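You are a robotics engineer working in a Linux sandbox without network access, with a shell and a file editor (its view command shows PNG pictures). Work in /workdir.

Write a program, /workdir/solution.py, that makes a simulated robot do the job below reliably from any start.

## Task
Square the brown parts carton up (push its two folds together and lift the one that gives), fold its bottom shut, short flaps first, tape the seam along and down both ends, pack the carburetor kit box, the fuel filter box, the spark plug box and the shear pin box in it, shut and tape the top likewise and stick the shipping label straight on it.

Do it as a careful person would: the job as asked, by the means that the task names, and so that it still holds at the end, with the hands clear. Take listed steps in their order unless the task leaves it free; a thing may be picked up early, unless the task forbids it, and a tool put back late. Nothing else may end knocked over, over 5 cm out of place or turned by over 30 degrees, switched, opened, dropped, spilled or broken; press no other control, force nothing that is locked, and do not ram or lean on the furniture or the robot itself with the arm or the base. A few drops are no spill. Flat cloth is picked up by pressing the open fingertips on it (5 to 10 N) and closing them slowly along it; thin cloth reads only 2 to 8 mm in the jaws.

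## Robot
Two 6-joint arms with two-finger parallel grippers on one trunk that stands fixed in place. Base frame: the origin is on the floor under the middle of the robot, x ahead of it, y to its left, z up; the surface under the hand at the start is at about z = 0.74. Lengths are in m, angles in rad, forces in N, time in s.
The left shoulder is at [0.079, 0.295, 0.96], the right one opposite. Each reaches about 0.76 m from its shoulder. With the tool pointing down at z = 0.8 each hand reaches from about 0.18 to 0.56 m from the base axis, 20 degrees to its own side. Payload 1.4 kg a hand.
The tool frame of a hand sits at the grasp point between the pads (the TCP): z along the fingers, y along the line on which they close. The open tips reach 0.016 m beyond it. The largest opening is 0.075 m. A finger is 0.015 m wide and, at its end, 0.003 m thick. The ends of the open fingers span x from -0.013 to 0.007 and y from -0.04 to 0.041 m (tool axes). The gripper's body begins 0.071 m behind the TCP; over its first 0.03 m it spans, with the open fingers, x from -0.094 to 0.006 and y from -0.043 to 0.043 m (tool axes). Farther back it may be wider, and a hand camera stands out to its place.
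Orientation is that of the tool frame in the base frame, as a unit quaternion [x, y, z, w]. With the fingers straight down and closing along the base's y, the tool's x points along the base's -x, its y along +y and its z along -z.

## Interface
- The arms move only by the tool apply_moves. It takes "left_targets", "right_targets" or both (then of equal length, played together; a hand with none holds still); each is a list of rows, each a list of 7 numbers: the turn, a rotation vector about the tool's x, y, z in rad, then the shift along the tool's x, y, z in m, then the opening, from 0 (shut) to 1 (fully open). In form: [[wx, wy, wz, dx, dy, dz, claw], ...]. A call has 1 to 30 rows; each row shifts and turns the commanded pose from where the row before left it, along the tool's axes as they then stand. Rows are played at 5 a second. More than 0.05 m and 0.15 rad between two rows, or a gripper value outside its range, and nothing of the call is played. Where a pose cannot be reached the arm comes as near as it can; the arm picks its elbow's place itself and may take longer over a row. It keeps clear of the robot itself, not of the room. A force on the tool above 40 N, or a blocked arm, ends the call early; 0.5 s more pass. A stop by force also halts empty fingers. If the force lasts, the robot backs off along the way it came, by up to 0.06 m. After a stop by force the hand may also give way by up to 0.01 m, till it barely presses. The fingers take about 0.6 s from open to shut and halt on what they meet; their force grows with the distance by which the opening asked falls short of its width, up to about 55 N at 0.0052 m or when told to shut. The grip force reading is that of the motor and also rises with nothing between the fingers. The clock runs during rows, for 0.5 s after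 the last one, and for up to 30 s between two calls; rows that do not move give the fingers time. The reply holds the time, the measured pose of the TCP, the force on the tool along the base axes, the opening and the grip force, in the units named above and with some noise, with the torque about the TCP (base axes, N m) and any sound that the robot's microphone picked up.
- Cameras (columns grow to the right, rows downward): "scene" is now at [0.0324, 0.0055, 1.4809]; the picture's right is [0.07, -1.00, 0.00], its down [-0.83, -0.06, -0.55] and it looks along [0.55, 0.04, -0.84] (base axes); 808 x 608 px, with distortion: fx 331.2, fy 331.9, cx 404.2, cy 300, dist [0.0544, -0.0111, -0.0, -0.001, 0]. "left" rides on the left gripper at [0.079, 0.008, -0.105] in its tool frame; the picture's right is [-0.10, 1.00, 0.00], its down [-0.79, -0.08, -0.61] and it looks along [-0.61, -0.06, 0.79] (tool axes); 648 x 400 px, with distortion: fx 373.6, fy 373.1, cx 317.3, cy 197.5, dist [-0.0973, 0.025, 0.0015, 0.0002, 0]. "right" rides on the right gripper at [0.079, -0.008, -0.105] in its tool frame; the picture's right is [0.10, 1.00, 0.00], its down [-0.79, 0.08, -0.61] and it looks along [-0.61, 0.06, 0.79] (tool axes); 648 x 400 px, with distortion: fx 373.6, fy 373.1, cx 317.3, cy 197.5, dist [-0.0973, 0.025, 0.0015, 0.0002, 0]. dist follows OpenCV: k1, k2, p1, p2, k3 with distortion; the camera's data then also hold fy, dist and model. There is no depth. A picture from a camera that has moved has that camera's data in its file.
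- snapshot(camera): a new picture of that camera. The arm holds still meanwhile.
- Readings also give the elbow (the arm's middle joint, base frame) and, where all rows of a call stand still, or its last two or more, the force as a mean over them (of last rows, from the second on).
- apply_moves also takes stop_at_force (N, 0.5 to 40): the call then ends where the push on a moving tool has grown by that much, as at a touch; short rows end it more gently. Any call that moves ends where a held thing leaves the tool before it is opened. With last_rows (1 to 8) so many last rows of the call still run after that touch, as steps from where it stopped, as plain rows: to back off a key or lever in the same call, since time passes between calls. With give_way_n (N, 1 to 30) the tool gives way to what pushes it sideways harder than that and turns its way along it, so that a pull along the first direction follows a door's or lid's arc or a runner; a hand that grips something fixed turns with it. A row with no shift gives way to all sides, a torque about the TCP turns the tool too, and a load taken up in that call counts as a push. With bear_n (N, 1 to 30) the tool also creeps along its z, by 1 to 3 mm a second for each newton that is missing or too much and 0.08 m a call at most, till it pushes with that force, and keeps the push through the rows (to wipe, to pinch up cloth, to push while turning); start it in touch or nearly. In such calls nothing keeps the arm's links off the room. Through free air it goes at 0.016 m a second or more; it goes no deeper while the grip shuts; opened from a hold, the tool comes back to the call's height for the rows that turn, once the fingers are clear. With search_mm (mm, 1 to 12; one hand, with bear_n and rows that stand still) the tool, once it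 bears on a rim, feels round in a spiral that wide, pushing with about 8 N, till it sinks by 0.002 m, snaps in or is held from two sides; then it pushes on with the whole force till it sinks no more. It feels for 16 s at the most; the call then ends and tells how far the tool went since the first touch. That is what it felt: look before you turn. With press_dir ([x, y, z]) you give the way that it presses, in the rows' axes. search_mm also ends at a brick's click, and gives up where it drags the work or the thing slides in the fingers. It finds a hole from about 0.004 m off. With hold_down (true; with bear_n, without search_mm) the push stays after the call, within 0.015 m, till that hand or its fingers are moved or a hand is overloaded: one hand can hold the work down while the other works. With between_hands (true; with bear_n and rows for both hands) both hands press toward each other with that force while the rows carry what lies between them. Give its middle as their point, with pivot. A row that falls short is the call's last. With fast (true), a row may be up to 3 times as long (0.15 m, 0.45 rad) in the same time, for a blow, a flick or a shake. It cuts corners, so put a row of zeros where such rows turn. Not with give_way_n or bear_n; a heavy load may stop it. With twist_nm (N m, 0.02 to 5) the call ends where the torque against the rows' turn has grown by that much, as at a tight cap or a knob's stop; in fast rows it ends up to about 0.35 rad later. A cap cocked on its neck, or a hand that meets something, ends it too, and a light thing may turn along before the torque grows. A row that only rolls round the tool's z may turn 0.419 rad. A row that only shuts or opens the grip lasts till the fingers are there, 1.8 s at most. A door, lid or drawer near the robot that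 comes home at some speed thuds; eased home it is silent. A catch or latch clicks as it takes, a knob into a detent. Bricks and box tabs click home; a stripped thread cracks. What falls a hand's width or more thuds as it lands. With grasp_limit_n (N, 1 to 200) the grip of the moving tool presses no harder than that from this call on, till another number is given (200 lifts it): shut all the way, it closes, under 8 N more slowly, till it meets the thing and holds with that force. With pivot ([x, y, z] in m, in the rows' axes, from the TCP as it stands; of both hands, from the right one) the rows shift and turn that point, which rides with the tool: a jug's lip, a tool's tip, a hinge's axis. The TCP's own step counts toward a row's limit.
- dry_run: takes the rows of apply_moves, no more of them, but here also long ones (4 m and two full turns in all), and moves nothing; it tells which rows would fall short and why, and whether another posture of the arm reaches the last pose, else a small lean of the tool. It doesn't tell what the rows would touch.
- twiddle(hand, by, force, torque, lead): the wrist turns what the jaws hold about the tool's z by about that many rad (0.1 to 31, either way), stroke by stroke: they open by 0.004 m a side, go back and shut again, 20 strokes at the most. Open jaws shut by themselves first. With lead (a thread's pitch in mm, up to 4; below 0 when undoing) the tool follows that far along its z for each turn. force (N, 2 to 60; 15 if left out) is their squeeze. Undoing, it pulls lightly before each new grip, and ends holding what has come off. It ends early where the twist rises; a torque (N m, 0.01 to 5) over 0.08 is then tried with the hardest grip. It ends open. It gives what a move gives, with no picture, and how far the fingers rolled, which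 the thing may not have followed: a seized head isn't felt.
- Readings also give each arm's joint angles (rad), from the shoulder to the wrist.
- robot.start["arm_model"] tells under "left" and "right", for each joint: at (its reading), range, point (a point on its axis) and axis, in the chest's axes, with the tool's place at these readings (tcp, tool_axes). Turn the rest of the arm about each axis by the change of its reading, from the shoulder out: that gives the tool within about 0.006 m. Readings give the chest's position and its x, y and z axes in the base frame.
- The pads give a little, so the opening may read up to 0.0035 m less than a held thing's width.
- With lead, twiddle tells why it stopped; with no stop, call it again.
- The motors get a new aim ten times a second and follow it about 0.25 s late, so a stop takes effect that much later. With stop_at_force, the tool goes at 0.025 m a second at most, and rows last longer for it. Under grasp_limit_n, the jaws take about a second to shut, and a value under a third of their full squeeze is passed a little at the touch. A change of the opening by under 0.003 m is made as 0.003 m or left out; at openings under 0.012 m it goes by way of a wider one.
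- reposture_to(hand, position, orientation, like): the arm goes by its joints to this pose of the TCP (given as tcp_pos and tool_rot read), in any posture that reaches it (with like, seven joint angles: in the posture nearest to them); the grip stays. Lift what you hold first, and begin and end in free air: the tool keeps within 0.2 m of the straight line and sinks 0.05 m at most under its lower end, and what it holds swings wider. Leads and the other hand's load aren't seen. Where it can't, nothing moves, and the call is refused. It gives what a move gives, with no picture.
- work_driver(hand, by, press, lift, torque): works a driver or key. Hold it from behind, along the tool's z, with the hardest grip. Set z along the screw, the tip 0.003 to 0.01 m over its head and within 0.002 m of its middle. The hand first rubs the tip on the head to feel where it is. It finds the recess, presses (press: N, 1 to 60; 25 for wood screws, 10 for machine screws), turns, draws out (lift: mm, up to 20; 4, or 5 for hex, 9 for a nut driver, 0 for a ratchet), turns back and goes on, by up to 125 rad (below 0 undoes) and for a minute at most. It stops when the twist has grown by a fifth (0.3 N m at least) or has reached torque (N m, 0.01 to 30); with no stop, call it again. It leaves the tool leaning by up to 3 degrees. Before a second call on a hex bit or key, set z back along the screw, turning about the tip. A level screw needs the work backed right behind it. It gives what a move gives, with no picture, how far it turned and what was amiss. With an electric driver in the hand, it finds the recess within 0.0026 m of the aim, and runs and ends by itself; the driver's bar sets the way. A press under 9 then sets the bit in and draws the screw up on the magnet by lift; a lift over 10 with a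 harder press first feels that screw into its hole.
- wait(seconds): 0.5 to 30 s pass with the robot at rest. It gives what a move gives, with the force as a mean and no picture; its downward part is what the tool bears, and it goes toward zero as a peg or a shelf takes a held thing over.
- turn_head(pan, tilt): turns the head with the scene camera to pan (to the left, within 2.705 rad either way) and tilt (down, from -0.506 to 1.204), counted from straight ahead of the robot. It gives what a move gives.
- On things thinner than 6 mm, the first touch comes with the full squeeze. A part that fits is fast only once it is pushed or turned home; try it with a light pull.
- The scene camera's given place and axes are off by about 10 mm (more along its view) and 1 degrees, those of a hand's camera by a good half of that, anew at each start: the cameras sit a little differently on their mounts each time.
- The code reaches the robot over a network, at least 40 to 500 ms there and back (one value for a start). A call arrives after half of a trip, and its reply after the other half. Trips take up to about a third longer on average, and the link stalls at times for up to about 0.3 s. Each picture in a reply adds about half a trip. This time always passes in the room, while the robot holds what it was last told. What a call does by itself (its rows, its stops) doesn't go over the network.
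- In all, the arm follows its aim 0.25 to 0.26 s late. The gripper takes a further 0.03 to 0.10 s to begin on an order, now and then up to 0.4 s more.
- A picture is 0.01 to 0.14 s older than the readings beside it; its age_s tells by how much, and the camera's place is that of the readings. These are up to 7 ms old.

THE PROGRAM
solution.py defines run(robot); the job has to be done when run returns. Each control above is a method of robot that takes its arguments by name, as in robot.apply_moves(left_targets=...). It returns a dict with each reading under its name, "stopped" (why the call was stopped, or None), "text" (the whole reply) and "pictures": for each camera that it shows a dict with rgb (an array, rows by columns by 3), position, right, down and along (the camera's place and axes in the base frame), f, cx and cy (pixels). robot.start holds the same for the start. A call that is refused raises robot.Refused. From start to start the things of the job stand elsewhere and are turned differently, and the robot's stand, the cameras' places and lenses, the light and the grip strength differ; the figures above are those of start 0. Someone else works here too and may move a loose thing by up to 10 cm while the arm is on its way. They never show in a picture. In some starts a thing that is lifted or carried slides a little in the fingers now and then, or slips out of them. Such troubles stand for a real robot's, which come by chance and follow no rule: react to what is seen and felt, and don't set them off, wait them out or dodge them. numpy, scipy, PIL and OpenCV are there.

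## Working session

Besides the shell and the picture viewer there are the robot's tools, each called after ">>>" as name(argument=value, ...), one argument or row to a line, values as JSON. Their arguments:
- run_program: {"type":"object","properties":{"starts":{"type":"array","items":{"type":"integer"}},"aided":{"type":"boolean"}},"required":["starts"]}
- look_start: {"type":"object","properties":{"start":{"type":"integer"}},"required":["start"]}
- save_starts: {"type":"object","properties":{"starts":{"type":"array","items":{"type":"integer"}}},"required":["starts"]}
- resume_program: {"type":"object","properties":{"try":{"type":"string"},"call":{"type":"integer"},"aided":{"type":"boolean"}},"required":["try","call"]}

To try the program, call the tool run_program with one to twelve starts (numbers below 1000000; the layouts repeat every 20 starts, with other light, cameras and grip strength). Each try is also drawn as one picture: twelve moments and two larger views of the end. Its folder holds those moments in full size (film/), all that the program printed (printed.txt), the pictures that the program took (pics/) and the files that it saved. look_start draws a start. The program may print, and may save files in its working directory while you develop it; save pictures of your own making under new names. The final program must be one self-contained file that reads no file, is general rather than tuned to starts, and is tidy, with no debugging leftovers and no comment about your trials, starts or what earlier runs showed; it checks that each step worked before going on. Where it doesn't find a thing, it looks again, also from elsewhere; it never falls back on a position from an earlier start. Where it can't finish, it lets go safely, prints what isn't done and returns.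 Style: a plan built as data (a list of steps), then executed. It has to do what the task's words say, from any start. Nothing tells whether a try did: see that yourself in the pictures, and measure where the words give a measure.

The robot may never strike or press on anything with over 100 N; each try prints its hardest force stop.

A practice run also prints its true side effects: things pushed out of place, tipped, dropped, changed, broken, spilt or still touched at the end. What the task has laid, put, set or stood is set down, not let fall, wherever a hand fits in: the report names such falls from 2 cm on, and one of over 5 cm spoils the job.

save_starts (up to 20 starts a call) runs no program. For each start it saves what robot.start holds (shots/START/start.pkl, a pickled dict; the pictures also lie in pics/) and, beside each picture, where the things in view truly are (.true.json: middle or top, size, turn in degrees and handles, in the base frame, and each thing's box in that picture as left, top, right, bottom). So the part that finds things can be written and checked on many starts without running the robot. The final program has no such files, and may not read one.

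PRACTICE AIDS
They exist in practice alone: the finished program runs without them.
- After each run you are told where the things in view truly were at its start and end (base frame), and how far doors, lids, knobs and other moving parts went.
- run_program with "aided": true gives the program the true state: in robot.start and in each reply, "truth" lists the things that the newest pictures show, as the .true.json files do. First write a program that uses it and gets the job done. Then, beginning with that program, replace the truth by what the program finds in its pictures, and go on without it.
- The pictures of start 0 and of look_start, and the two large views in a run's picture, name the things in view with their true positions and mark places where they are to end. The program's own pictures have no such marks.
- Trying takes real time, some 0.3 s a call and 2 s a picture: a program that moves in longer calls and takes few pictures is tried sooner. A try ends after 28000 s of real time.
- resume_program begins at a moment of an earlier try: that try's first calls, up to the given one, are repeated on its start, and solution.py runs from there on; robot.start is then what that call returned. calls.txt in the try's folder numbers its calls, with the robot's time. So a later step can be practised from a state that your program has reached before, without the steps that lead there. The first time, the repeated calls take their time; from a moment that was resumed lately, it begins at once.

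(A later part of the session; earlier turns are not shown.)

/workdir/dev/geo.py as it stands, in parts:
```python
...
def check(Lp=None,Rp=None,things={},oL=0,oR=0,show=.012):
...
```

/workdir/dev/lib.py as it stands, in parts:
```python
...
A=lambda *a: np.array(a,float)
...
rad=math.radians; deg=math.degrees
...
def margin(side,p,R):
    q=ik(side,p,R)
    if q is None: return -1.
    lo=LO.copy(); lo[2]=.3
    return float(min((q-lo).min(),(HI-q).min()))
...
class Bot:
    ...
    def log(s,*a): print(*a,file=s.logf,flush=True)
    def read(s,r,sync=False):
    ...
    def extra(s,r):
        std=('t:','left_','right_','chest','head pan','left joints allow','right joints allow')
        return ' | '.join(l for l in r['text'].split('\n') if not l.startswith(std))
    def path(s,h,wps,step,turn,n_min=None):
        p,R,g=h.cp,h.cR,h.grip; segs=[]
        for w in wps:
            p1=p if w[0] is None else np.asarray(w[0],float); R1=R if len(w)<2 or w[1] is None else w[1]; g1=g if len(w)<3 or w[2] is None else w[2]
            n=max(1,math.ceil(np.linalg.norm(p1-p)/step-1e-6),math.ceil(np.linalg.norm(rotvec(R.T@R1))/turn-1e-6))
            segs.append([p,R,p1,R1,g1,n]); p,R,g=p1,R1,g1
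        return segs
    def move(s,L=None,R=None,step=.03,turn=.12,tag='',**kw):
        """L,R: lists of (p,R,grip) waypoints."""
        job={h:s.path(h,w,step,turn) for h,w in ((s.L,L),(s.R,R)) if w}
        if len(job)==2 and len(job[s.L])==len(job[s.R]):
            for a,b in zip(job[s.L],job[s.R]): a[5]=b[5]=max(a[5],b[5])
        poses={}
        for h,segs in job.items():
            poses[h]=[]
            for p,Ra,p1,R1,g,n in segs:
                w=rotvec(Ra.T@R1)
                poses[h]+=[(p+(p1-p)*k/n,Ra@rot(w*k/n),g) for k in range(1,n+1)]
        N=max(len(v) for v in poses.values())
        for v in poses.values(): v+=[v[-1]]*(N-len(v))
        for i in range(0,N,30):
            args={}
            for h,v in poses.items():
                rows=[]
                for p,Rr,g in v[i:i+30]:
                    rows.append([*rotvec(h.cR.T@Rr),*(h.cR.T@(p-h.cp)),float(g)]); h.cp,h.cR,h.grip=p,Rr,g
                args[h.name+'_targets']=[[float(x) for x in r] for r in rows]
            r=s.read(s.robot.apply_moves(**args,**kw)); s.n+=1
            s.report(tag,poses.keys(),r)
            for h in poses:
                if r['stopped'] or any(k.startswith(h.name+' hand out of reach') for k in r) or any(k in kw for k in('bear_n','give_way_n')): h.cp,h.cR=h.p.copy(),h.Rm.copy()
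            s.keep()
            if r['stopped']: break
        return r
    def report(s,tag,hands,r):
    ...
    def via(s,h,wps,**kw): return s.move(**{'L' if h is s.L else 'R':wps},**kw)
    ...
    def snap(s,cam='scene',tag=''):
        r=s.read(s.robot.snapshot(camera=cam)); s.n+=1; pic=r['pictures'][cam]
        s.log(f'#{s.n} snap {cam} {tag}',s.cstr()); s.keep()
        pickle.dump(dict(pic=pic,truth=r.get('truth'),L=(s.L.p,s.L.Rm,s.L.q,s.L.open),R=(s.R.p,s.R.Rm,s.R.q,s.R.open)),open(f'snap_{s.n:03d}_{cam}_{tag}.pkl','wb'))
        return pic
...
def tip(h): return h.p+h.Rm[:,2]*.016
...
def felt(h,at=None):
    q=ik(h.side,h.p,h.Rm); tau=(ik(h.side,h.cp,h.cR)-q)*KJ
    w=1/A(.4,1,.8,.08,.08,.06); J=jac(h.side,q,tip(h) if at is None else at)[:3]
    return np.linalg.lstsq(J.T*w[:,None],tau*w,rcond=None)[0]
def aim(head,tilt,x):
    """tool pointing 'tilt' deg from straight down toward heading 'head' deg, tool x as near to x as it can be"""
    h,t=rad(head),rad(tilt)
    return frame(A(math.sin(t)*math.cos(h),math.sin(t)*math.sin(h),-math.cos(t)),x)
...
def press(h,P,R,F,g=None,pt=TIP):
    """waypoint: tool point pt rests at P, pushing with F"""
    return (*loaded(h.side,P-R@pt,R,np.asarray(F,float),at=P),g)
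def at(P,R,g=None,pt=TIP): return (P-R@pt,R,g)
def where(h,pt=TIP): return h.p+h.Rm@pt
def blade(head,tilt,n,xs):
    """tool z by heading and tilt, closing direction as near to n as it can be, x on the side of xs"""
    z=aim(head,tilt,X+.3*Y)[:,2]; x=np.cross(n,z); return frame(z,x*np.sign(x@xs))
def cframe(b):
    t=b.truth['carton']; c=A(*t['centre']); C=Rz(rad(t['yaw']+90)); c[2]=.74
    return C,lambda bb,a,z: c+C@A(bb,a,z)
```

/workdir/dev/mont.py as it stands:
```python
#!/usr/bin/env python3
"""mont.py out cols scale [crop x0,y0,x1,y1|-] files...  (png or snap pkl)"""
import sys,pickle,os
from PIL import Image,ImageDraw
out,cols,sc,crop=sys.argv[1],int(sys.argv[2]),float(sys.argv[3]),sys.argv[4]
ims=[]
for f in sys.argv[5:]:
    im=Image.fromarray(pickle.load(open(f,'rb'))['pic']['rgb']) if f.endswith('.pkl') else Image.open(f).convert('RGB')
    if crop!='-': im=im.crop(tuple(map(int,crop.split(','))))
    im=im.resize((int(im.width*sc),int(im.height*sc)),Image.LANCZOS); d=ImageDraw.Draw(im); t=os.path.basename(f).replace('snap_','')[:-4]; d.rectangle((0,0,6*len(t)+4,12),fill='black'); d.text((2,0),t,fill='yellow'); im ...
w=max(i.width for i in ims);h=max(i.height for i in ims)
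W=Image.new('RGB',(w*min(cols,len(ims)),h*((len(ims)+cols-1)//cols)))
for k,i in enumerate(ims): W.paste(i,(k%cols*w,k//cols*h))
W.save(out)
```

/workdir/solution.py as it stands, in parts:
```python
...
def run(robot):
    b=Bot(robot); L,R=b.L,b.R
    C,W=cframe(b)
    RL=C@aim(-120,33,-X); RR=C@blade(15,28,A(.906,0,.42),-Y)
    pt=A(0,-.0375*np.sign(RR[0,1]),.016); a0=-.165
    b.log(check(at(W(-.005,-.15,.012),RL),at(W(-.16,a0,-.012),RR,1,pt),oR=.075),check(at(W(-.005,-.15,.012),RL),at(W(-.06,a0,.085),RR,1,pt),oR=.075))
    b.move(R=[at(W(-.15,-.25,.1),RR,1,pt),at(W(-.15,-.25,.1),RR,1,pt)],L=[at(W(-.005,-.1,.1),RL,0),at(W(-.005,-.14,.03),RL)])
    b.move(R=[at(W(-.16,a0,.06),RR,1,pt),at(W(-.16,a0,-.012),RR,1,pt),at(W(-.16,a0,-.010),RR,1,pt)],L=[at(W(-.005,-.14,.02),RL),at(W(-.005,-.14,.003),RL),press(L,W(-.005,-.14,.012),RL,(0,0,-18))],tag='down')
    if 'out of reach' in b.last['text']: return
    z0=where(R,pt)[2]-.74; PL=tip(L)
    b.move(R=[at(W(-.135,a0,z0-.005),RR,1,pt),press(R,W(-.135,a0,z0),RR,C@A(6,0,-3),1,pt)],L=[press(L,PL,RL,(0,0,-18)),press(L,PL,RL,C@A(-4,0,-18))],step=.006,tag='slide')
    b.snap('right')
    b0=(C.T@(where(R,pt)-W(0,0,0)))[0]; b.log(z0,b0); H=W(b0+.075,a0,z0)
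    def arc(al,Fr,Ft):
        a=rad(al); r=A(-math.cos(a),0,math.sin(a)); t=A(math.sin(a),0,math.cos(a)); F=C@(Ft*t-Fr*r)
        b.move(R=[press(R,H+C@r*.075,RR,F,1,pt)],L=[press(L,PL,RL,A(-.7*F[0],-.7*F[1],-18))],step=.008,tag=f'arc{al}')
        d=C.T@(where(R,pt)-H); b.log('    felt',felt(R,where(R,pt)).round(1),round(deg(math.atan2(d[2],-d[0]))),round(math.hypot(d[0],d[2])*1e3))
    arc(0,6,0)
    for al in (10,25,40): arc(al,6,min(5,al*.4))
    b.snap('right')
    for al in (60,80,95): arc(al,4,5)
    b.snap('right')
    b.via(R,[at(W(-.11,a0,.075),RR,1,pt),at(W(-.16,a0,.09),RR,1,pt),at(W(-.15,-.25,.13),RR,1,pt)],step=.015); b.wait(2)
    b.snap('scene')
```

>>> resume_program(
  try="018_start8",
  call=5,
  aided=true,
)

```text
start 8: the program crashed; ended at 12 s after 1 calls; force stops 0; side effects: parcel back is still touched; picture: runs/023_start8/film.png
truly, at the start (base frame, m): brown parts carton middle [0.43, 0.015, 0.742], turned -90.0 degrees; carburetor kit box middle [0.516, 0.378, 0.757], turned -5.0 degrees; brown parts carton inside top [0.383, 0.015, 0.818], turned -90.0 degrees; fuel filter box middle [0.53, 0.284, 0.761], turned -42.0 degrees; spark plug box middle [0.313, 0.286, 0.753], turned 172.0 degrees; shear pin box middle [0.327, 0.404, 0.755], turned -26.0 degrees; shipping label middle [0.6, -0.305, 0.815], turned -90.0 degrees; brown parts carton back bottom flap middle [0.339, -0.135, 0.751], turned to 0.0 degrees (shut 90.0, open 0.0); brown parts carton front bottom flap middle [0.339, 0.015, 0.742], turned to 0.0 degrees (shut 90.0, open 0.0); brown parts carton left bottom flap middle [0.343, 0.045, 0.748], turned to 0.0 degrees (shut 90.0, open 0.0); brown parts carton back wall middle [0.43, -0.135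, 0.751], turned to 178.0 degrees (shut 90.0, open 0.0); brown parts carton left wall middle [0.43, 0.045, 0.748], turned to 2.0 degrees (shut 90.0, open 0.0); brown parts carton left top flap middle [0.517, 0.045, 0.748], turned to 0.0 degrees (shut 90.0, open 0.0); brown parts carton back top flap middle [0.521, -0.135, 0.751], turned to 0.0 degrees (shut 90.0, open 0.0); brown parts carton front top flap middle [0.521, 0.015, 0.742], turned to 0.0 degrees (shut 90.0, open 0.0)
truly, at the end (base frame, m): brown parts carton middle [0.429, 0.074, 0.743], turned -90.0 degrees; carburetor kit box middle [0.516, 0.378, 0.757], turned -5.0 degrees; brown parts carton inside top [0.382, 0.073, 0.82], turned -90.0 degrees; fuel filter box middle [0.53, 0.284, 0.761], turned -42.0 degrees; spark plug box middle [0.313, 0.286, 0.753], turned 172.0 degrees; shear pin box middle [0.327, 0.404, 0.755], turned -26.0 degrees; shipping label middle [0.6, -0.305, 0.815], turned -90.0 degrees; brown parts carton back wall middle [0.429, -0.076, 0.75], turned to 178.0 degrees (shut 90.0, open 0.0); brown parts carton right wall middle [0.429, -0.106, 0.743], turned to 2.0 degrees (shut 90.0, open 0.0); brown parts carton back bottom flap middle [0.338, -0.076, 0.75], turned to 0.0 degrees (shut 90.0, open 0.0); brown parts carton right bottom flap middle [0.342, -0.106, 0.743], turned to 0.0 degrees (shut 90.0, open 0.0); brown parts carton back top flap middle [0.52, -0.076, 0.75], turned to 0.0 degrees (shut 90.0, open 0.0); brown parts carton right top flap middle [0.517, -0.106, 0.743], turned to 0.0 degrees (shut 90.0, open 0.0); brown parts carton front bottom flap middle [0.338, 0.074, 0.743], turned to 0.0 degrees (shut 90.0, open 0.0); brown parts carton left wall middle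 [0.429, 0.104, 0.75], turned to 2.0 degrees (shut 90.0, open 0.0); brown parts carton front top flap middle [0.52, 0.074, 0.743], turned to 0.0 degrees (shut 90.0, open 0.0)
truly, parts that move: brown parts carton back bottom flap turns from 90 (shut) to 0 (open) degrees: 0 at the start, 0 to 0 on the way, 0 at the end; brown parts carton front bottom flap turns from 90 (shut) to 0 (open) degrees: 0 at the start, 0 to 0 on the way, 0 at the end; brown parts carton left bottom flap turns from 90 (shut) to 0 (open) degrees: 0 at the start, 0 to 0 on the way, -0 at the end; brown parts carton back wall turns from 90 (shut) to 0 (open) degrees: 178 at the start, 178 to 178 on the way, 178 at the end; brown parts carton left wall turns from 90 (shut) to 0 (open) degrees: 2 at the start, 2 to 2 on the way, 2 at the end; brown parts carton left top flap turns from 90 (shut) to 0 (open) degrees: 0 at the start, 0 to 0 on the way, -0 at the end; brown parts carton back top flap turns from 90 (shut) to 0 (open) degrees: 0 at the start, 0 to 0 on the way, 0 at the end; brown parts carton front top flap turns from 90 (shut) to 0 (open) degrees: 0 at the start, 0 to 0 on the way, 0 at the end
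Traceback (most recent call last):
  File "solution.py", line 10, in run
    b.move(R=[at(W(-.16,a0,.06),RR,1,pt),at(W(-.16,a0,-.012),RR,1,pt),at(W(-.16,a0,-.010),RR,1,pt)],L=[at(W(-.005,-.14,.02),RL),at(W(-.005,-.14,.003),RL),press(L,W(-.005,-.14,.012),RL,(0,0,-18))],tag='down')
                                                                                                                                                          ~~~~~^^^^^^^^^^^^^^^^^^^^^^^^^^^^^^^^^^^
  File "/workdir/dev/lib.py", line 192, in press
    return (*loaded(h.side,P-R@pt,R,np.asarray(F,float),at=P),g)
             ~~~~~~^^^^^^^^^^^^^^^^^^^^^^^^^^^^^^^^^^^^^^^^^^
  File "/workdir/dev/lib.py", line 179, in loaded
    dq=jac(side,q,at).T@np.r_[F,M]/KJ
       ~~~^^^^^^^^^^^
  File "/workdir/dev/lib.py", line 174, in jac
    p,R,P,Ax=fk(side,q); pt=p if point is None else point
             ~~^^^^^^^^
  File "/workdir/dev/lib.py", line 22, in fk
    R=_rz(-side*q[0]); p=A(.06,side*.3,.96); P=[p]; Ax=[-side*Z]
                ~^^^
TypeError: 'NoneType' object is not subscriptable
```

```bash
cd /workdir; d=$(dev/last); cat $d/log.txt; ls $d/pics; cat $d/calls.txt | cut -c1-80
```

```text
resumed /workdir/runs/018_start8/state.pkl 8.1 8.2 0.0008
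L UNREACH | R m0.61 pl49 tb65 L UNREACH | R m1.00 pl156 tb110
#1  L 440,-59,802 e10,-2,19 F-3,4,6 o0 R 306,-178,872 e0,-2,0 F2,2,0 o74   | C[429,74,743]y-90t0 lw2.0
006_scene.json
006_scene.png
1 1.1 s turn_head
2 4.3 s apply_moves
3 6.1 s apply_moves
4 8.1 s apply_moves
5 8.2 s snapshot
6 12.2 s apply_moves
```

```bash
cd /workdir; cat > /tmp/t.py <<'E'
import sys; sys.path.insert(0,'/workdir/dev')
from geo import *
c=A(.43,.076,.74); C=np.eye(3); W=lambda b,a,z:c+C@A(b,a,z)
RR=blade(15,28,A(.906,0,.42),-Y); pt=A(0,-.0375*np.sign(RR[0,1]),.016)
for head in (-60,-80,-100):
  for tilt in (30,42):
    for nm,xs in (('-X',-X),('X',X),('up',Z),('dn',-Z)):
        RL=aim(head,tilt,xs)
        Lp=at(W(-.005,-.12,.012),RL)
        if margin(1,*Lp[:2])<.1: continue
        print(head,tilt,nm,check(Lp,at(W(-.065,-.16,.08),RR,1,pt),oR=.075),check(Lp,at(W(-.128,-.16,.0),RR,1,pt),oR=.075).split('|')[-1])
E
python /tmp/t.py
```

```text
-60 30 -X L m1.24 pl128 tb72 | R m0.99 pl150 tb110 | LR5  LR-4
-60 30 dn L m1.26 pl175 tb68 | R m0.99 pl150 tb110 | LR-29  LR3
-60 42 -X L m1.15 pl119 tb55 | R m0.99 pl150 tb110 | LR22  LR10
-60 42 dn L m1.16 pl171 tb36 | R m0.99 pl150 tb110 | LR-16  LR-4
-80 30 -X L m1.14 pl148 tb69 | R m0.99 pl150 tb110 | LR3  LR5
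-80 30 dn L m1.18 pl212 tb68 | R m0.99 pl150 tb110 | LR-25  LR13
-80 42 -X L m0.99 pl144 tb52 | R m0.99 pl150 tb110 | LR29  LR25
-80 42 dn L m1.05 pl209 tb36 | R m0.99 pl150 tb110 | LR1  LR14
-100 30 -X L m0.85 pl173 tb63 | R m0.99 pl150 tb110 | LR15  LR16
-100 30 up L m0.11 pl229 tb43 | R m0.99 pl150 tb110 | LR-17  LR37
-100 30 dn L m0.95 pl218 tb68 | R m0.99 pl150 tb110 | LR-18  LR27
-100 42 -X L m0.85 pl176 tb44 | R m0.99 pl150 tb110 | LR42  LR36
-100 42 up L m0.12 pl232 tb18 | R m0.99 pl150 tb110 | LR-7  LR50
-100 42 dn L m0.88 pl223 tb36 | R m0.99 pl150 tb110 | LR0  LR30
```

```bash
cd /workdir; sed -i 's/aim(-120,33,-X)/aim(-100,42,-X)/; s/-.005,-.14,/-.005,-.12,/g; s/-.005,-.15,/-.005,-.12,/g; s/a0=-.165/a0=-.17/' solution.py; grep -n "005,-" solution.py | cut -c1-60
```

```text
8:    b.log(check(at(W(-.005,-.12,.012),RL),at(W(-.16,a0,-.0
9:    b.move(R=[at(W(-.15,-.25,.1),RR,1,pt),at(W(-.15,-.25,.
10:    b.move(R=[at(W(-.16,a0,.06),RR,1,pt),at(W(-.16,a0,-.0
```

>>> resume_program(
  try="018_start8",
  call=5,
  aided=true,
)

```text
start 8: the program ran to its end; ended at 32 s after 16 calls; force stops 0; side effects: parcel back is still touched; picture: runs/024_start8/film.png
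truly, at the start (base frame, m): brown parts carton middle [0.43, 0.015, 0.742], turned -90.0 degrees; carburetor kit box middle [0.516, 0.378, 0.757], turned -5.0 degrees; brown parts carton inside top [0.383, 0.015, 0.818], turned -90.0 degrees; fuel filter box middle [0.53, 0.284, 0.761], turned -42.0 degrees; spark plug box middle [0.313, 0.286, 0.753], turned 172.0 degrees; shear pin box middle [0.327, 0.404, 0.755], turned -26.0 degrees; shipping label middle [0.6, -0.305, 0.815], turned -90.0 degrees; brown parts carton back bottom flap middle [0.339, -0.135, 0.751], turned to 0.0 degrees (shut 90.0, open 0.0); brown parts carton front bottom flap middle [0.339, 0.015, 0.742], turned to 0.0 degrees (shut 90.0, open 0.0); brown parts carton left bottom flap middle [0.343, 0.045, 0.748], turned to 0.0 degrees (shut 90.0, open 0.0); brown parts carton back wall middle [0.43, -0.135, 0.751], turned to 178.0 degrees (shut 90.0, open 0.0); brown parts carton left wall middle [0.43, 0.045, 0.748], turned to 2.0 degrees (shut 90.0, open 0.0); brown parts carton left top flap middle [0.517, 0.045, 0.748], turned to 0.0 degrees (shut 90.0, open 0.0); brown parts carton back top flap middle [0.521, -0.135, 0.751], turned to 0.0 degrees (shut 90.0, open 0.0); brown parts carton front top flap middle [0.521, 0.015, 0.742], turned to 0.0 degrees (shut 90.0, open 0.0)
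truly, at the end (base frame, m): brown parts carton middle [0.42, 0.069, 0.745], turned -83.0 degrees; carburetor kit box middle [0.516, 0.378, 0.757], turned -5.0 degrees; brown parts carton inside top [0.374, 0.061, 0.822], turned -83.0 degrees; fuel filter box middle [0.53, 0.284, 0.761], turned -42.0 degrees; spark plug box middle [0.313, 0.286, 0.753], turned 172.0 degrees; shear pin box middle [0.327, 0.404, 0.755], turned -26.0 degrees; shipping label middle [0.6, -0.305, 0.815], turned -90.0 degrees; brown parts carton back wall middle [0.438, -0.08, 0.749], turned to 178.0 degrees (shut 90.0, open 0.0); brown parts carton right wall middle [0.441, -0.11, 0.742], turned to 2.0 degrees (shut 90.0, open 0.0); brown parts carton back bottom flap middle [0.351, -0.091, 0.767], turned to -27.3 degrees (shut 90.0, open 0.0); brown parts carton back top flap middle [0.528, -0.07, 0.749], turned to 0.0 degrees (shut 90.0, open 0.0); brown parts carton right bottom flap middle [0.354, -0.12, 0.742], turned to 0.0 degrees (shut 90.0, open 0.0); brown parts carton left wall middle [0.417, 0.098, 0.753], turned to 2.0 degrees (shut 90.0, open 0.0); brown parts carton front top flap middle [0.511, 0.079, 0.745], turned to 0.0 degrees (shut 90.0, open 0.0); brown parts carton front bottom flap middle [0.33, 0.058, 0.745], turned to 0.0 degrees (shut 90.0, open 0.0); brown parts carton left top flap middle [0.504, 0.108, 0.753], turned to -0.0 degrees (shut 90.0, open 0.0)
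truly, parts that move: brown parts carton back bottom flap turns from 90 (shut) to 0 (open) degrees: 0 at the start, -56 to 0.4 on the way, -27.3 at the end; brown parts carton front bottom flap turns from 90 (shut) to 0 (open) degrees: 0 at the start, 0 to 0 on the way, 0 at the end; brown parts carton left bottom flap turns from 90 (shut) to 0 (open) degrees: 0 at the start, 0 to 0 on the way, -0 at the end; brown parts carton back wall turns from 90 (shut) to 0 (open) degrees: 178 at the start, 178 to 178 on the way, 178 at the end; brown parts carton left wall turns from 90 (shut) to 0 (open) degrees: 2 at the start, 2 to 2 on the way, 2 at the end; brown parts carton left top flap turns from 90 (shut) to 0 (open) degrees: 0 at the start, 0 to 0 on the way, -0 at the end; brown parts carton back top flap turns from 90 (shut) to 0 (open) degrees: 0 at the start, 0 to 0 on the way, 0 at the end; brown parts carton front top flap turns from 90 (shut) to 0 (open) degrees: 0 at the start, 0 to 0 on the way, 0 at the end
```

```bash
cd /workdir; d=$(dev/last); cat $d/log.txt; ls $d/pics; cat $d/calls.txt | cut -c1-80 | tail -5
```

```text
resumed /workdir/runs/018_start8/state.pkl 8.1 8.2 0.0008
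L m0.85 pl176 tb44 | R m0.60 pl49 tb65 | LR58 L m0.85 pl176 tb44 | R m0.98 pl156 tb110 | LR50
#1  L 428,-32,786 e1,1,4 F-3,2,2 o0 R 306,-177,872 e0,-1,0 F2,2,0 o74   | C[430,76,742]y-90t0 lw2.0
#2 down L 428,-33,770 e27,-48,89 F4,-1,20 o0 R 299,-94,777 e3,2,16 F-6,-2,18 o74   | C[431,73,745]y-90t2 lw2.0
#3 slide L 425,-33,771 e51,-50,83 F2,0,18 o0 R 329,-96,781 e-16,-7,-9 F-5,-2,1 o75   | C[431,73,745]y-90t2 lw2.0
#4 snap right  C[431,73,745]y-90t2 lw2.0
0.005359990845730578 -0.12626443424480138
#5 arc0 L 424,-33,770 e51,-50,82 F4,0,19 o0 R 331,-97,780 e-30,-11,-18 F-8,-4,-1 o75   | C[431,73,745]y-90t2 lw2.0
    felt [ 6.4  0.1 -2.3] 2 73
#6 arc10 L 424,-32,770 e54,-50,82 F6,-1,18 o0 R 334,-99,788 e-37,-18,-33 F-6,-1,-6 o75   | C[429,73,742]y-89t0 bbf-4.2 lw2.0
    felt [5.  0.4 4.3] 9 72
#7 arc25 L 424,-33,770 e58,-51,82 F6,0,19 o0 R 338,-104,802 e-41,-21,-39 F-6,-1,-4 o75   | C[426,71,742]y-87t0 bbf-15 lw2.0
    felt [3.9 0.6 7.6] 21 71
#8 arc40 L 425,-35,770 e61,-52,82 F2,1,18 o0 R 345,-107,814 e-42,-22,-40 F-5,-2,-5 o75   | C[424,70,742]y-86t0 bbf-25 lw2.0
    felt [4.3 0.9 6.4] 32 71
#9 snap right  C[424,70,742]y-86t0 bbf-25 lw2.0
#10 arc60 L 426,-35,770 e54,-52,82 F4,0,17 o0 R 356,-110,826 e-43,-21,-36 F-7,-2,-6 o75   | C[422,69,742]y-84t0 bbf-36 lw2.0
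    felt [5.4 1.2 3.8] 45 72
#11 arc80 L 427,-36,771 e52,-53,83 F2,1,18 o0 R 374,-112,840 e-41,-19,-22 F-12,-6,2 o75   | C[421,69,745]y-84t2 bbf-54 lw2.0
    felt [ 7.4  1.4 -3.1] 63 72
#12 arc95 L 427,-35,771 e47,-52,83 F4,-1,18 o0 R 377,-112,837 e-49,-17,-17 F-13,-5,6 o75   | C[421,69,745]y-83t2 bbf-55 lw2.0
    felt [ 9.7  0.9 -7.4] 64 71
#13 snap right  C[421,69,745]y-83t2 bbf-56 lw2.0
#14  R 308,-172,902 e1,4,1 F2,3,1 o74   | C[420,69,745]y-83t2 bbf-27 lw2.0
#15 wait L 427,-35,771 e47,-52,83 F5,-1,17 o0 R 308,-173,902 e1,4,0 F2,2,1 o74   | C[420,69,745]y-83t2 bbf-27 lw2.0
#16 snap scene  C[420,69,745]y-83t2 bbf-27 lw2.0
006_scene.json
006_scene.png
011_right.json
011_right.png
017_right.json
017_right.png
022_right.json
022_right.png
026_scene.json
026_scene.png
17 25.9 s apply_moves
18 25.9 s snapshot
19 29.8 s apply_moves
20 32.3 s wait
21 32.4 s snapshot
```

```bash
cd /workdir; d=$(dev/last); python dev/mont.py pics/a.png 2 1 - $d/pics/011_right.png $d/pics/017_right.png $d/pics/022_right.png $d/film/09*.png
```

```text
(no output)
```

View /workdir/pics/a.png

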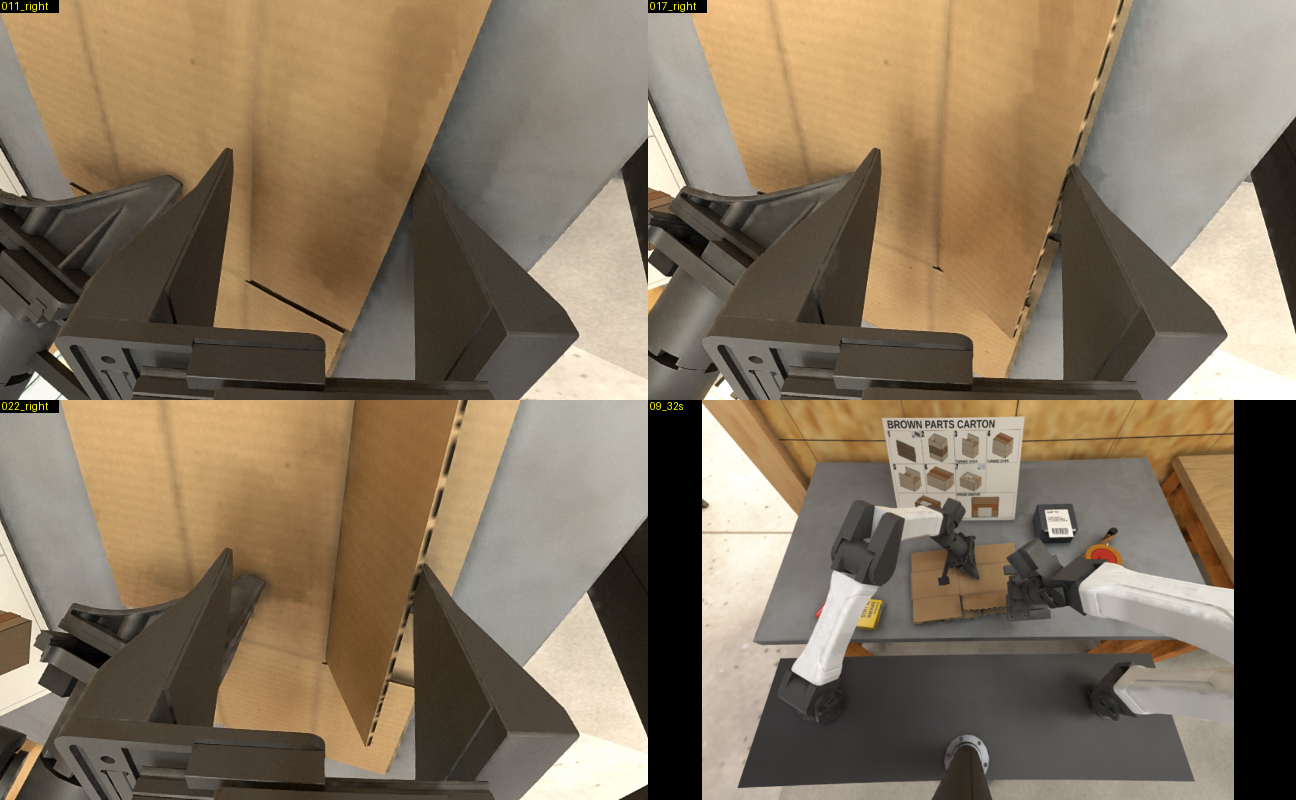

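```bash
cd /workdir; cat >> dev/lib.py <<'E'
def sweep(b,h,pt,R,H,e0,e1,r,goal,Fr,Ft,lead=12,g=None,other=None,tag='sw',step=.01,n=14):
    """closed-loop arc about H; other(F) gives the other hand's waypoint"""
    for i in range(n):
        d=where(h,pt)-H; ph=deg(math.atan2(d@e1,d@e0))
        if ph>goal-2: return True
        a=rad(min(ph+lead,goal+2)); m=(a+rad(ph))/2
        er=lambda a:math.cos(a)*e0+math.sin(a)*e1
        F=Ft*er(m+math.pi/2)-Fr*er(m)
        job={h.name[0].upper():[press(h,H+r*er(a),R,F,g,pt)]}
        if other: job['R' if h is b.L else 'L']=[other(F)]
        b.move(**job,step=step,tag=tag)
        d=where(h,pt)-H; b.log('    felt',felt(h,where(h,pt)).round(1),round(deg(math.atan2(d@e1,d@e0))),round(math.hypot(d@e0,d@e1)*1e3))
    return False
E
cat > solution.py <<'E'
import sys; sys.path.insert(0,'/workdir/dev')
from geo import *
def run(robot):
    b=Bot(robot); L,R=b.L,b.R
    C,W=cframe(b)
    RL=C@aim(-100,42,-X); RR=C@blade(15,28,A(.906,0,.42),-Y)
    pt=A(0,-.0375*np.sign(RR[0,1]),.016); a0=-.15; P=W(-.0,-.13,0)
    b.move(R=[at(W(-.15,-.25,.1),RR,1,pt),at(W(-.15,-.25,.1),RR,1,pt)],L=[at(P+A(0,.03,.1),RL,0),at(P+Z*.03,RL)])
    b.move(R=[at(W(-.16,a0,.06),RR,1,pt),at(W(-.16,a0,-.012),RR,1,pt),at(W(-.16,a0,-.010),RR,1,pt)],L=[at(P+Z*.02,RL),at(P+Z*.003,RL),press(L,P+Z*.012,RL,(0,0,-18))],tag='down')
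    if 'out of reach' in b.last['text']: return
    z0=where(R,pt)[2]-.74; PL=tip(L)
    b.move(R=[at(W(-.135,a0,z0-.005),RR,1,pt),press(R,W(-.135,a0,z0),RR,C@A(6,0,-3),1,pt)],L=[press(L,PL,RL,(0,0,-18)),press(L,PL,RL,C@A(-4,0,-18))],step=.006,tag='slide')
    b0=(C.T@(where(R,pt)-W(0,0,0)))[0]; b.log(z0,b0); H=W(b0+.075,a0,z0)
    sweep(b,R,pt,RR,H,-C[:,0],Z,.075,88,5,3.5,lead=16,g=1,other=lambda F:press(L,PL,RL,A(-.7*F[0],-.7*F[1],-18)))
    b.snap('right')
    b.move(R=[at(W(-.10,a0,.08),RR,1,pt),at(W(-.14,a0,.09),RR,1,pt),at(W(-.15,-.22,.14),RR,1,pt)],L=[press(L,PL,RL,(0,0,-18))],step=.015)
    b.snap('scene'); C,W=cframe(b)
    RP=C@blade(30,42,X+.4*Z,-Y); Q=W(-.09,-.15,0)
    b.via(R,[at(W(-.14,-.19,.12),RP,0),at(W(-.125,-.155,.03),RP,0),at(Q+Z*.015,RP),at(Q,RP),press(R,Q+Z*.004,RP,(0,0,-18))],step=.02,tag='pin')
    PR=tip(R); RL2=C@blade(-90,30,A(0,-.87,.5),X); pl=A(0,-.0375*np.sign(RL2[:,1]@A(0,-.87,.5)),.016)
    b.log(check(at(W(-.04,.135,0),RL2,1,pl),oL=.075),check(at(W(-.04,-.2,.18),RL2,1,pl),at(PR,RP),oL=.075))
    b.via(L,[at(PL+Z*.01,RL),at(PL+A(0,.05,.08),RL),at(W(-.04,.135,.08),RL2,1,pl)],tag='over')
    b.snap('scene')
    b.via(L,[at(W(-.04,.135,-.012),RL2,1,pl),at(W(-.04,.135,-.010),RL2,1,pl)],step=.02,tag='down')
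    z0=where(L,pl)[2]-.74
    b.via(L,[at(W(-.04,.11,z0-.005),RL2,1,pl),press(L,W(-.04,.11,z0),RL2,C@A(0,-6,-3),1,pl)],step=.006,tag='slide')
    b.snap('left')
    a1=(C.T@(where(L,pl)-W(0,0,0)))[1]; b.log(z0,a1); H=W(-.04,a1-.21,z0)
    sweep(b,L,pl,RL2,H,C[:,1],Z,.21,30,6,3,lead=6,g=1,other=lambda F:press(R,PR,RP,A(-.7*F[0],-.7*F[1],-18)),n=7)
    b.snap('scene')
E
```

```text
(no output)
```

>>> resume_program(
  try="018_start8",
  call=5,
  aided=true,
)

```text
start 8: the program crashed; ended at 45 s after 23 calls; force stops 2, the hardest at 44 N; side effects: none; picture: runs/025_start8/film.png
truly, at the start (base frame, m): brown parts carton middle [0.43, 0.015, 0.742], turned -90.0 degrees; carburetor kit box middle [0.516, 0.378, 0.757], turned -5.0 degrees; brown parts carton inside top [0.383, 0.015, 0.818], turned -90.0 degrees; fuel filter box middle [0.53, 0.284, 0.761], turned -42.0 degrees; spark plug box middle [0.313, 0.286, 0.753], turned 172.0 degrees; shear pin box middle [0.327, 0.404, 0.755], turned -26.0 degrees; shipping label middle [0.6, -0.305, 0.815], turned -90.0 degrees; brown parts carton back bottom flap middle [0.339, -0.135, 0.751], turned to 0.0 degrees (shut 90.0, open 0.0); brown parts carton front bottom flap middle [0.339, 0.015, 0.742], turned to 0.0 degrees (shut 90.0, open 0.0); brown parts carton left bottom flap middle [0.343, 0.045, 0.748], turned to 0.0 degrees (shut 90.0, open 0.0); brown parts carton back wall middle [0.43, -0.135, 0.751], turned to 178.0 degrees (shut 90.0, open 0.0); brown parts carton left wall middle [0.43, 0.045, 0.748], turned to 2.0 degrees (shut 90.0, open 0.0); brown parts carton left top flap middle [0.517, 0.045, 0.748], turned to 0.0 degrees (shut 90.0, open 0.0); brown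 parts carton back top flap middle [0.521, -0.135, 0.751], turned to 0.0 degrees (shut 90.0, open 0.0); brown parts carton front top flap middle [0.521, 0.015, 0.742], turned to 0.0 degrees (shut 90.0, open 0.0)
truly, at the end (base frame, m): brown parts carton middle [0.463, 0.094, 0.742], turned -81.0 degrees; carburetor kit box middle [0.516, 0.378, 0.757], turned -5.0 degrees; brown parts carton inside top [0.416, 0.087, 0.818], turned -81.0 degrees; fuel filter box middle [0.53, 0.284, 0.761], turned -42.0 degrees; spark plug box middle [0.313, 0.286, 0.753], turned 172.0 degrees; shear pin box middle [0.327, 0.404, 0.755], turned -26.0 degrees; shipping label middle [0.6, -0.305, 0.815], turned -90.0 degrees; brown parts carton back bottom flap middle [0.395, -0.068, 0.756], turned to -7.0 degrees (shut 90.0, open 0.0); brown parts carton right bottom flap middle [0.403, -0.097, 0.744], turned to 0.1 degrees (shut 90.0, open 0.0); brown parts carton left wall middle [0.458, 0.123, 0.748], turned to 2.0 degrees (shut 90.0, open 0.0); brown parts carton left bottom flap middle [0.372, 0.11, 0.748], turned to 0.0 degrees (shut 90.0, open 0.0); brown parts carton back wall middle [0.485, -0.055, 0.751], turned to 178.0 degrees (shut 90.0, open 0.0); brown parts carton front bottom flap middle [0.372, 0.08, 0.742], turned to 0.0 degrees (shut 90.0, open 0.0); brown parts carton left top flap middle [0.545, 0.136, 0.748], turned to 0.0 degrees (shut 90.0, open 0.0); brown parts carton front top flap middle [0.553, 0.107, 0.742], turned to 0.0 degrees (shut 90.0, open 0.0); brown parts carton back top flap middle [0.575, -0.041, 0.751], turned to 0.0 degrees (shut 90.0, open 0.0)
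truly, parts that move: brown parts carton back bottom flap turns from 90 (shut) to 0 (open) degrees: 0 at the start, -36.2 to 0.4 on the way, -7 at the end; brown parts carton front bottom flap turns from 90 (shut) to 0 (open) degrees: 0 at the start, 0 to 0 on the way, 0 at the end; brown parts carton left bottom flap turns from 90 (shut) to 0 (open) degrees: 0 at the start, 0 to 0 on the way, 0 at the end; brown parts carton back wall turns from 90 (shut) to 0 (open) degrees: 178 at the start, 178 to 178 on the way, 178 at the end; brown parts carton left wall turns from 90 (shut) to 0 (open) degrees: 2 at the start, 2 to 2 on the way, 2 at the end; brown parts carton left top flap turns from 90 (shut) to 0 (open) degrees: 0 at the start, 0 to 0 on the way, 0 at the end; brown parts carton back top flap turns from 90 (shut) to 0 (open) degrees: 0 at the start, 0 to 0 on the way, 0 at the end; brown parts carton front top flap turns from 90 (shut) to 0 (open) degrees: 0 at the start, 0 to 0 on the way, 0 at the end
Traceback (most recent call last):
  File "solution.py", line 22, in run
    b.via(L,[at(PL+Z*.01,RL),at(PL+A(0,.05,.08),RL),at(W(-.04,.135,.08),RL2,1,pl)],tag='over')
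    ~~~~~^^^^^^^^^^^^^^^^^^^^^^^^^^^^^^^^^^^^^^^^^^^^^^^^^^^^^^^^^^^^^^^^^^^^^^^^^^^^^^^^^^^^^
  File "/workdir/dev/lib.py", line 133, in via
    def via(s,h,wps,**kw): return s.move(**{'L' if h is s.L else 'R':wps},**kw)
                                  ~~~~~~^^^^^^^^^^^^^^^^^^^^^^^^^^^^^^^^^^^^^^^
  File "/workdir/dev/lib.py", line 121, in move
    r=s.read(s.robot.apply_moves(**args,**kw)); s.n+=1
             ~~~~~~~~~~~~~~~~~~~^^^^^^^^^^^^^
Refused: row 1 steps farther than a row can; nothing moved
```

```bash
cd /workdir; d=$(dev/last); cat $d/log.txt; ls $d/pics/*.png; cat $d/calls.txt | cut -c1-80 | tail -2
```

```text
resumed /workdir/runs/018_start8/state.pkl 8.1 8.2 0.0008
#1  L 430,-41,784 e-2,3,2 F-8,4,2 o0 R 306,-177,871 e-1,-1,0 F2,2,0 o74   | C[430,76,742]y-90t0 lw2.0
#2 down L 432,-45,779 e27,-52,100 F2,-1,0 o0 R 299,-75,778 e3,1,17 F-1,0,2 o74 stopped in row 8 (right hand): the force on the tool passed its limit at 44 N (the reading stops so far: 1, the hardest at 44 N | stopped in row 8 (right hand): the force on the tool passed its limit at 44 N (the readings are from after the stop); the commanded pose is now the measured one | C[431,72,742]y-90t0 lw2.0
#3 slide L 429,-45,771 e50,-50,78 F1,-1,16 o0 R 329,-76,783 e-16,-5,-7 F-3,2,1 o75  stops so far: 1, the hardest at 44 N | C[431,72,745]y-90t2 lw2.0
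0.006682175210268593 -0.12632022921742675
#4 sw L 429,-46,772 e50,-51,78 F6,-3,16 o0 R 334,-80,798 e-33,-15,-30 F-2,2,-7 o75  stops so far: 1, the hardest at 44 N | C[429,71,745]y-88t2 bbf-11 lw2.0
    felt [4.2 0.1 4.5] 16 74
#5 sw L 428,-46,771 e51,-51,77 F5,-3,16 o0 R 338,-83,808 e-36,-17,-34 F-6,-1,-7 o75  stops so far: 1, the hardest at 44 N | C[427,70,745]y-87t2 bbf-18 lw2.0
    felt [ 3.3 -0.   6.8] 24 73
#6 sw L 428,-47,771 e51,-51,77 F6,-3,17 o0 R 342,-85,814 e-37,-17,-35 F-6,-1,-7 o75  stops so far: 1, the hardest at 44 N | C[426,70,745]y-87t2 bbf-24 lw2.0
    felt [3.9 0.3 6.2] 30 73
#7 sw L 429,-47,770 e52,-52,77 F6,-3,15 o0 R 344,-86,816 e-38,-18,-36 F-8,-3,-5 o75  stops so far: 1, the hardest at 44 N | C[425,70,745]y-86t2 bbf-27 lw2.0
    felt [3.8 0.2 6.9] 32 73
#8 sw L 429,-47,770 e52,-52,77 F5,-2,16 o0 R 345,-86,818 e-39,-17,-36 F-5,0,-7 o75  stops so far: 1, the hardest at 44 N | C[425,69,745]y-86t2 bbf-28 lw2.0
    felt [4.1 0.2 6. ] 34 73
#9 sw L 429,-47,771 e52,-52,78 F4,-2,17 o0 R 347,-86,820 e-39,-17,-34 F-7,-1,-7 o75  stops so far: 1, the hardest at 44 N | C[425,69,745]y-86t2 bbf-30 lw2.0
    felt [4.8 0.4 5.1] 36 73
#10 sw L 429,-47,771 e52,-52,78 F5,-3,16 o0 R 348,-86,822 e-40,-17,-34 F-6,0,-5 o75  stops so far: 1, the hardest at 44 N | C[425,69,745]y-86t2 bbf-32 lw2.0
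    felt [5.  0.3 4.3] 37 73
#11 sw L 429,-47,771 e52,-52,78 F5,-1,16 o0 R 348,-86,822 e-41,-16,-35 F-5,0,-4 o75  stops so far: 1, the hardest at 44 N | C[425,69,745]y-86t2 bbf-32 lw2.0
    felt [4.9 0.2 4.4] 37 73
#12 sw L 429,-47,771 e52,-52,78 F5,-3,16 o0 R 348,-86,822 e-40,-17,-34 F-8,-2,-2 o75  stops so far: 1, the hardest at 44 N | C[425,69,745]y-86t2 bbf-32 lw2.0
    felt [5.  0.2 4.4] 38 74
#13 sw L 430,-47,772 e52,-52,78 F4,-2,16 o0 R 349,-86,823 e-40,-16,-33 F-6,-2,-7 o75  stops so far: 1, the hardest at 44 N | C[425,69,745]y-86t2 bbf-33 lw2.0
    felt [5.1 0.2 4. ] 39 74
#14 sw L 430,-47,771 e52,-52,78 F4,-3,16 o0 R 350,-86,824 e-40,-16,-33 F-8,-1,-4 o75  stops so far: 1, the hardest at 44 N | C[425,70,745]y-86t2 bbf-34 lw2.0
    felt [5.3 0.3 3.2] 40 74
#15 sw L 430,-47,771 e52,-52,78 F4,-2,16 o0 R 351,-87,825 e-39,-16,-32 F-7,-1,-3 o75  stops so far: 1, the hardest at 44 N | C[425,70,745]y-86t2 bbf-35 lw2.0
    felt [5.7 0.5 3. ] 41 74
#16 sw L 430,-47,771 e52,-52,78 F5,-2,16 o0 R 351,-86,826 e-40,-16,-32 F-6,3,-5 o75  stops so far: 1, the hardest at 44 N | C[425,70,745]y-86t2 bbf-36 lw2.0
    felt [5.8 0.4 2.5] 42 74
#17 sw L 430,-47,771 e52,-52,78 F1,-1,17 o0 R 351,-86,826 e-40,-16,-31 F-7,-1,-2 o75  stops so far: 1, the hardest at 44 N | C[425,70,745]y-86t2 bbf-36 lw2.0
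    felt [5.8 0.3 2.3] 42 74
#18 snap right  C[425,70,745]y-86t2 bbf-36 lw2.0
#19  L 434,-45,772 e27,-49,78 F-1,0,17 o0 R 308,-145,912 e1,1,1 F4,5,0 o74  stops so far: 1, the hardest at 44 N | C[425,70,745]y-86t2 bbf-16 lw2.0
#20 snap scene  C[425,70,745]y-86t2 bbf-16 lw2.0
#21 pin R 336,-93,772 e75,58,72 F-1,0,3 o0 stopped in row 17 (right hand): the force on the tool passed its limit at 43 N (the readin stops so far: 2, the hardest at 44 N | stopped in row 17 (right hand): the force on the tool passed its limit at 43 N (the readings are from after the stop); the commanded pose is now the measured one | C[463,94,742]y-81t0 bbf-7.0 lw2.0
L m-0.82 pl117 tb75 L m-0.04 pl182 tb110 | R m0.41 pl65 tb65 | LR12
#22 over L 419,134,890 e35,-23,37 F6,-1,-1 o75  left hand out of reach, approached as far as the arm can: row 28 (row 28: joint 6 at its end (1 is at the shoulder); short by 0.006 m and 0.087 rad) | stops so far: 2, the hardest at 44 N | C[463,94,742]y-81t0 bbf-7.0 lw2.0
/workdir/runs/025_start8/pics/006_scene.png
/workdir/runs/025_start8/pics/028_right.png
/workdir/runs/025_start8/pics/030_scene.png
26 39.0 s apply_moves
27 45.2 s apply_moves
```

```bash
cd /workdir; python - <<'E'
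s=open('dev/lib.py').read()
s=s.replace("            if r['stopped']: break\n","            if r['stopped'] or any('hand out of reach' in k for k in r): break\n")
s=s.replace("std=('t:','left_','right_','chest','head pan','left joints allow','right joints allow')","std=('t:','left_','right_','chest','head pan','left joints allow','right joints allow','stops so far','stopped in')")
s=s.replace("""        if ph>goal-2: return True
""","""        if ph>goal-2: return True
        if i and ph-last<.4*lead: Ft=min(Ft+1,14)
        last=ph
""").replace("b.log('    felt',felt(h,where(h,pt)).round(1),","b.log('    felt',felt(h,where(h,pt)).round(1),Ft,")
open('dev/lib.py','w').write(s)
E
cat > /tmp/t.py <<'E'
import sys; sys.path.insert(0,'/workdir/dev')
from geo import *
c=A(.425,.07,.74); C=np.eye(3); W=lambda b,a,z:c+C@A(b,a,z)
RP=C@blade(30,42,X+.4*Z,-Y); Q=W(-.09,-.15,0)
for head in (-90,-70):
 for tilt in (30,40):
  RL2=C@blade(head,tilt,A(0,-.87,.5),-X); pl=A(0,-.0375*np.sign(RL2[:,1]@A(0,-.87,.5)),.016)
  for al in (0,45,90,125):
    P=W(-.04,-.105+.21*math.cos(rad(al)),.21*math.sin(rad(al)))
    print(head,tilt,al,check(at(P,RL2,1,pl),at(Q,RP),oL=.075))
E
python /tmp/t.py
```

```text
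-90 30 0 L m1.02 pl122 tb75 | R m0.43 pl43 tb44 | LR148
-90 30 45 L m0.64 pl204 tb110 | R m0.43 pl43 tb44 | LR127
-90 30 90 L m0.41 pl241 tb110 | R m0.43 pl43 tb44 | LR104
-90 30 125 L UNREACH | R m0.43 pl43 tb44
-90 40 0 L m0.84 pl120 tb66 | R m0.43 pl43 tb44 | LR153
-90 40 45 L m0.73 pl198 tb110 | R m0.43 pl43 tb44 | LR138
-90 40 90 L m0.65 pl241 tb110 | R m0.43 pl43 tb44 | LR103
-90 40 125 L m0.50 pl216 tb110 | R m0.43 pl43 tb44 | LR61
-70 30 0 L m0.93 pl98 tb76 | R m0.43 pl43 tb44 | LR146
-70 30 45 L m0.86 pl180 tb110 | R m0.43 pl43 tb44 | LR125
-70 30 90 L m0.63 pl233 tb110 | R m0.43 pl43 tb44 | LR100
-70 30 125 L m0.30 pl200 tb110 | R m0.43 pl43 tb44 | LR31
-70 40 0 L m0.83 pl90 tb68 | R m0.43 pl43 tb44 | LR150
-70 40 45 L m1.00 pl166 tb110 | R m0.43 pl43 tb44 | LR133
-70 40 90 L m0.92 pl218 tb110 | R m0.43 pl43 tb44 | LR103
-70 40 125 L m0.84 pl185 tb110 | R m0.43 pl43 tb44 | LR27
```

```bash
cd /workdir; cat > solution.py <<'E'
import sys; sys.path.insert(0,'/workdir/dev')
from geo import *
def run(robot):
    b=Bot(robot); L,R=b.L,b.R
    C,W=cframe(b)
    RL=C@aim(-100,42,-X); RR=C@blade(15,28,A(.906,0,.42),-Y)
    pt=A(0,-.0375*np.sign(RR[0,1]),.016); a0=-.15; P=W(-.0,-.13,0)
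    b.move(R=[at(W(-.15,-.25,.1),RR,1,pt),at(W(-.15,-.25,.1),RR,1,pt),at(W(-.16,a0,.03),RR,1,pt)],L=[at(P+A(0,.03,.1),RL,0),at(P+Z*.03,RL),at(P+Z*.03,RL)])
    b.move(R=[at(W(-.16,a0,-.012),RR,1,pt),at(W(-.16,a0,-.010),RR,1,pt)],L=[at(P+Z*.003,RL),press(L,P+Z*.012,RL,(0,0,-18))],step=.01,tag='down')
    z0=where(R,pt)[2]-.74; PL=tip(L)
    b.move(R=[at(W(-.135,a0,z0-.005),RR,1,pt),press(R,W(-.135,a0,z0),RR,C@A(6,0,-3),1,pt)],L=[press(L,PL,RL,(0,0,-18)),press(L,PL,RL,C@A(-4,0,-18))],step=.006,tag='slide')
    b0=(C.T@(where(R,pt)-W(0,0,0)))[0]; b.log(z0,b0); H=W(b0+.075,a0,z0)
    ok=sweep(b,R,pt,RR,H,-C[:,0],Z,.075,88,4,6.5,lead=12,g=1,other=lambda F:press(L,PL,RL,A(-.6*F[0],-.6*F[1],-18)))
    b.snap('right')
    b.move(R=[at(W(-.10,a0,.08),RR,1,pt),at(W(-.14,a0,.09),RR,1,pt),at(W(-.15,-.22,.14),RR,1,pt)],L=[press(L,PL,RL,(0,0,-18))],step=.015)
    b.snap('scene'); C,W=cframe(b)
    if b.truth['carton back bottom flap']['now']>-30: return
    RP=C@blade(30,42,X+.4*Z,-Y); Q=W(-.092,-.15,0)
    b.via(R,[at(W(-.14,-.19,.12),RP,0),at(W(-.128,-.155,.03),RP,0)],tag='pin')
    b.via(R,[at(Q+Z*.015,RP),at(Q,RP),press(R,Q+Z*.004,RP,(0,0,-18))],step=.01,tag='pin')
    PR=tip(R); RL2=C@blade(-90,38,A(0,-.87,.5),-X); pl=A(0,-.0375*np.sign(RL2[:,1]@A(0,-.87,.5)),.016)
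    b.via(L,[at(PL+Z*.01,RL),at(PL+A(0,.05,.08),RL),at(W(-.04,.135,.06),RL2,1,pl),at(W(-.04,.135,.03),RL2,1,pl)],tag='over')
    b.snap('scene')
    b.via(L,[at(W(-.04,.135,-.012),RL2,1,pl),at(W(-.04,.135,-.010),RL2,1,pl)],step=.01,tag='down')
    z0=where(L,pl)[2]-.74
    b.via(L,[at(W(-.04,.11,z0-.005),RL2,1,pl),press(L,W(-.04,.11,z0),RL2,C@A(0,-6,-3),1,pl)],step=.006,tag='slide')
    b.snap('left')
    a1=(C.T@(where(L,pl)-W(0,0,0)))[1]; b.log(z0,a1); H=W(-.04,a1-.21,z0)
    sweep(b,L,pl,RL2,H,C[:,1],Z,.21,30,5,4,lead=6,g=1,other=lambda F:press(R,PR,RP,A(-.6*F[0],-.6*F[1],-18)),n=7)
    b.snap('scene')
E
```

```text
(no output)
```

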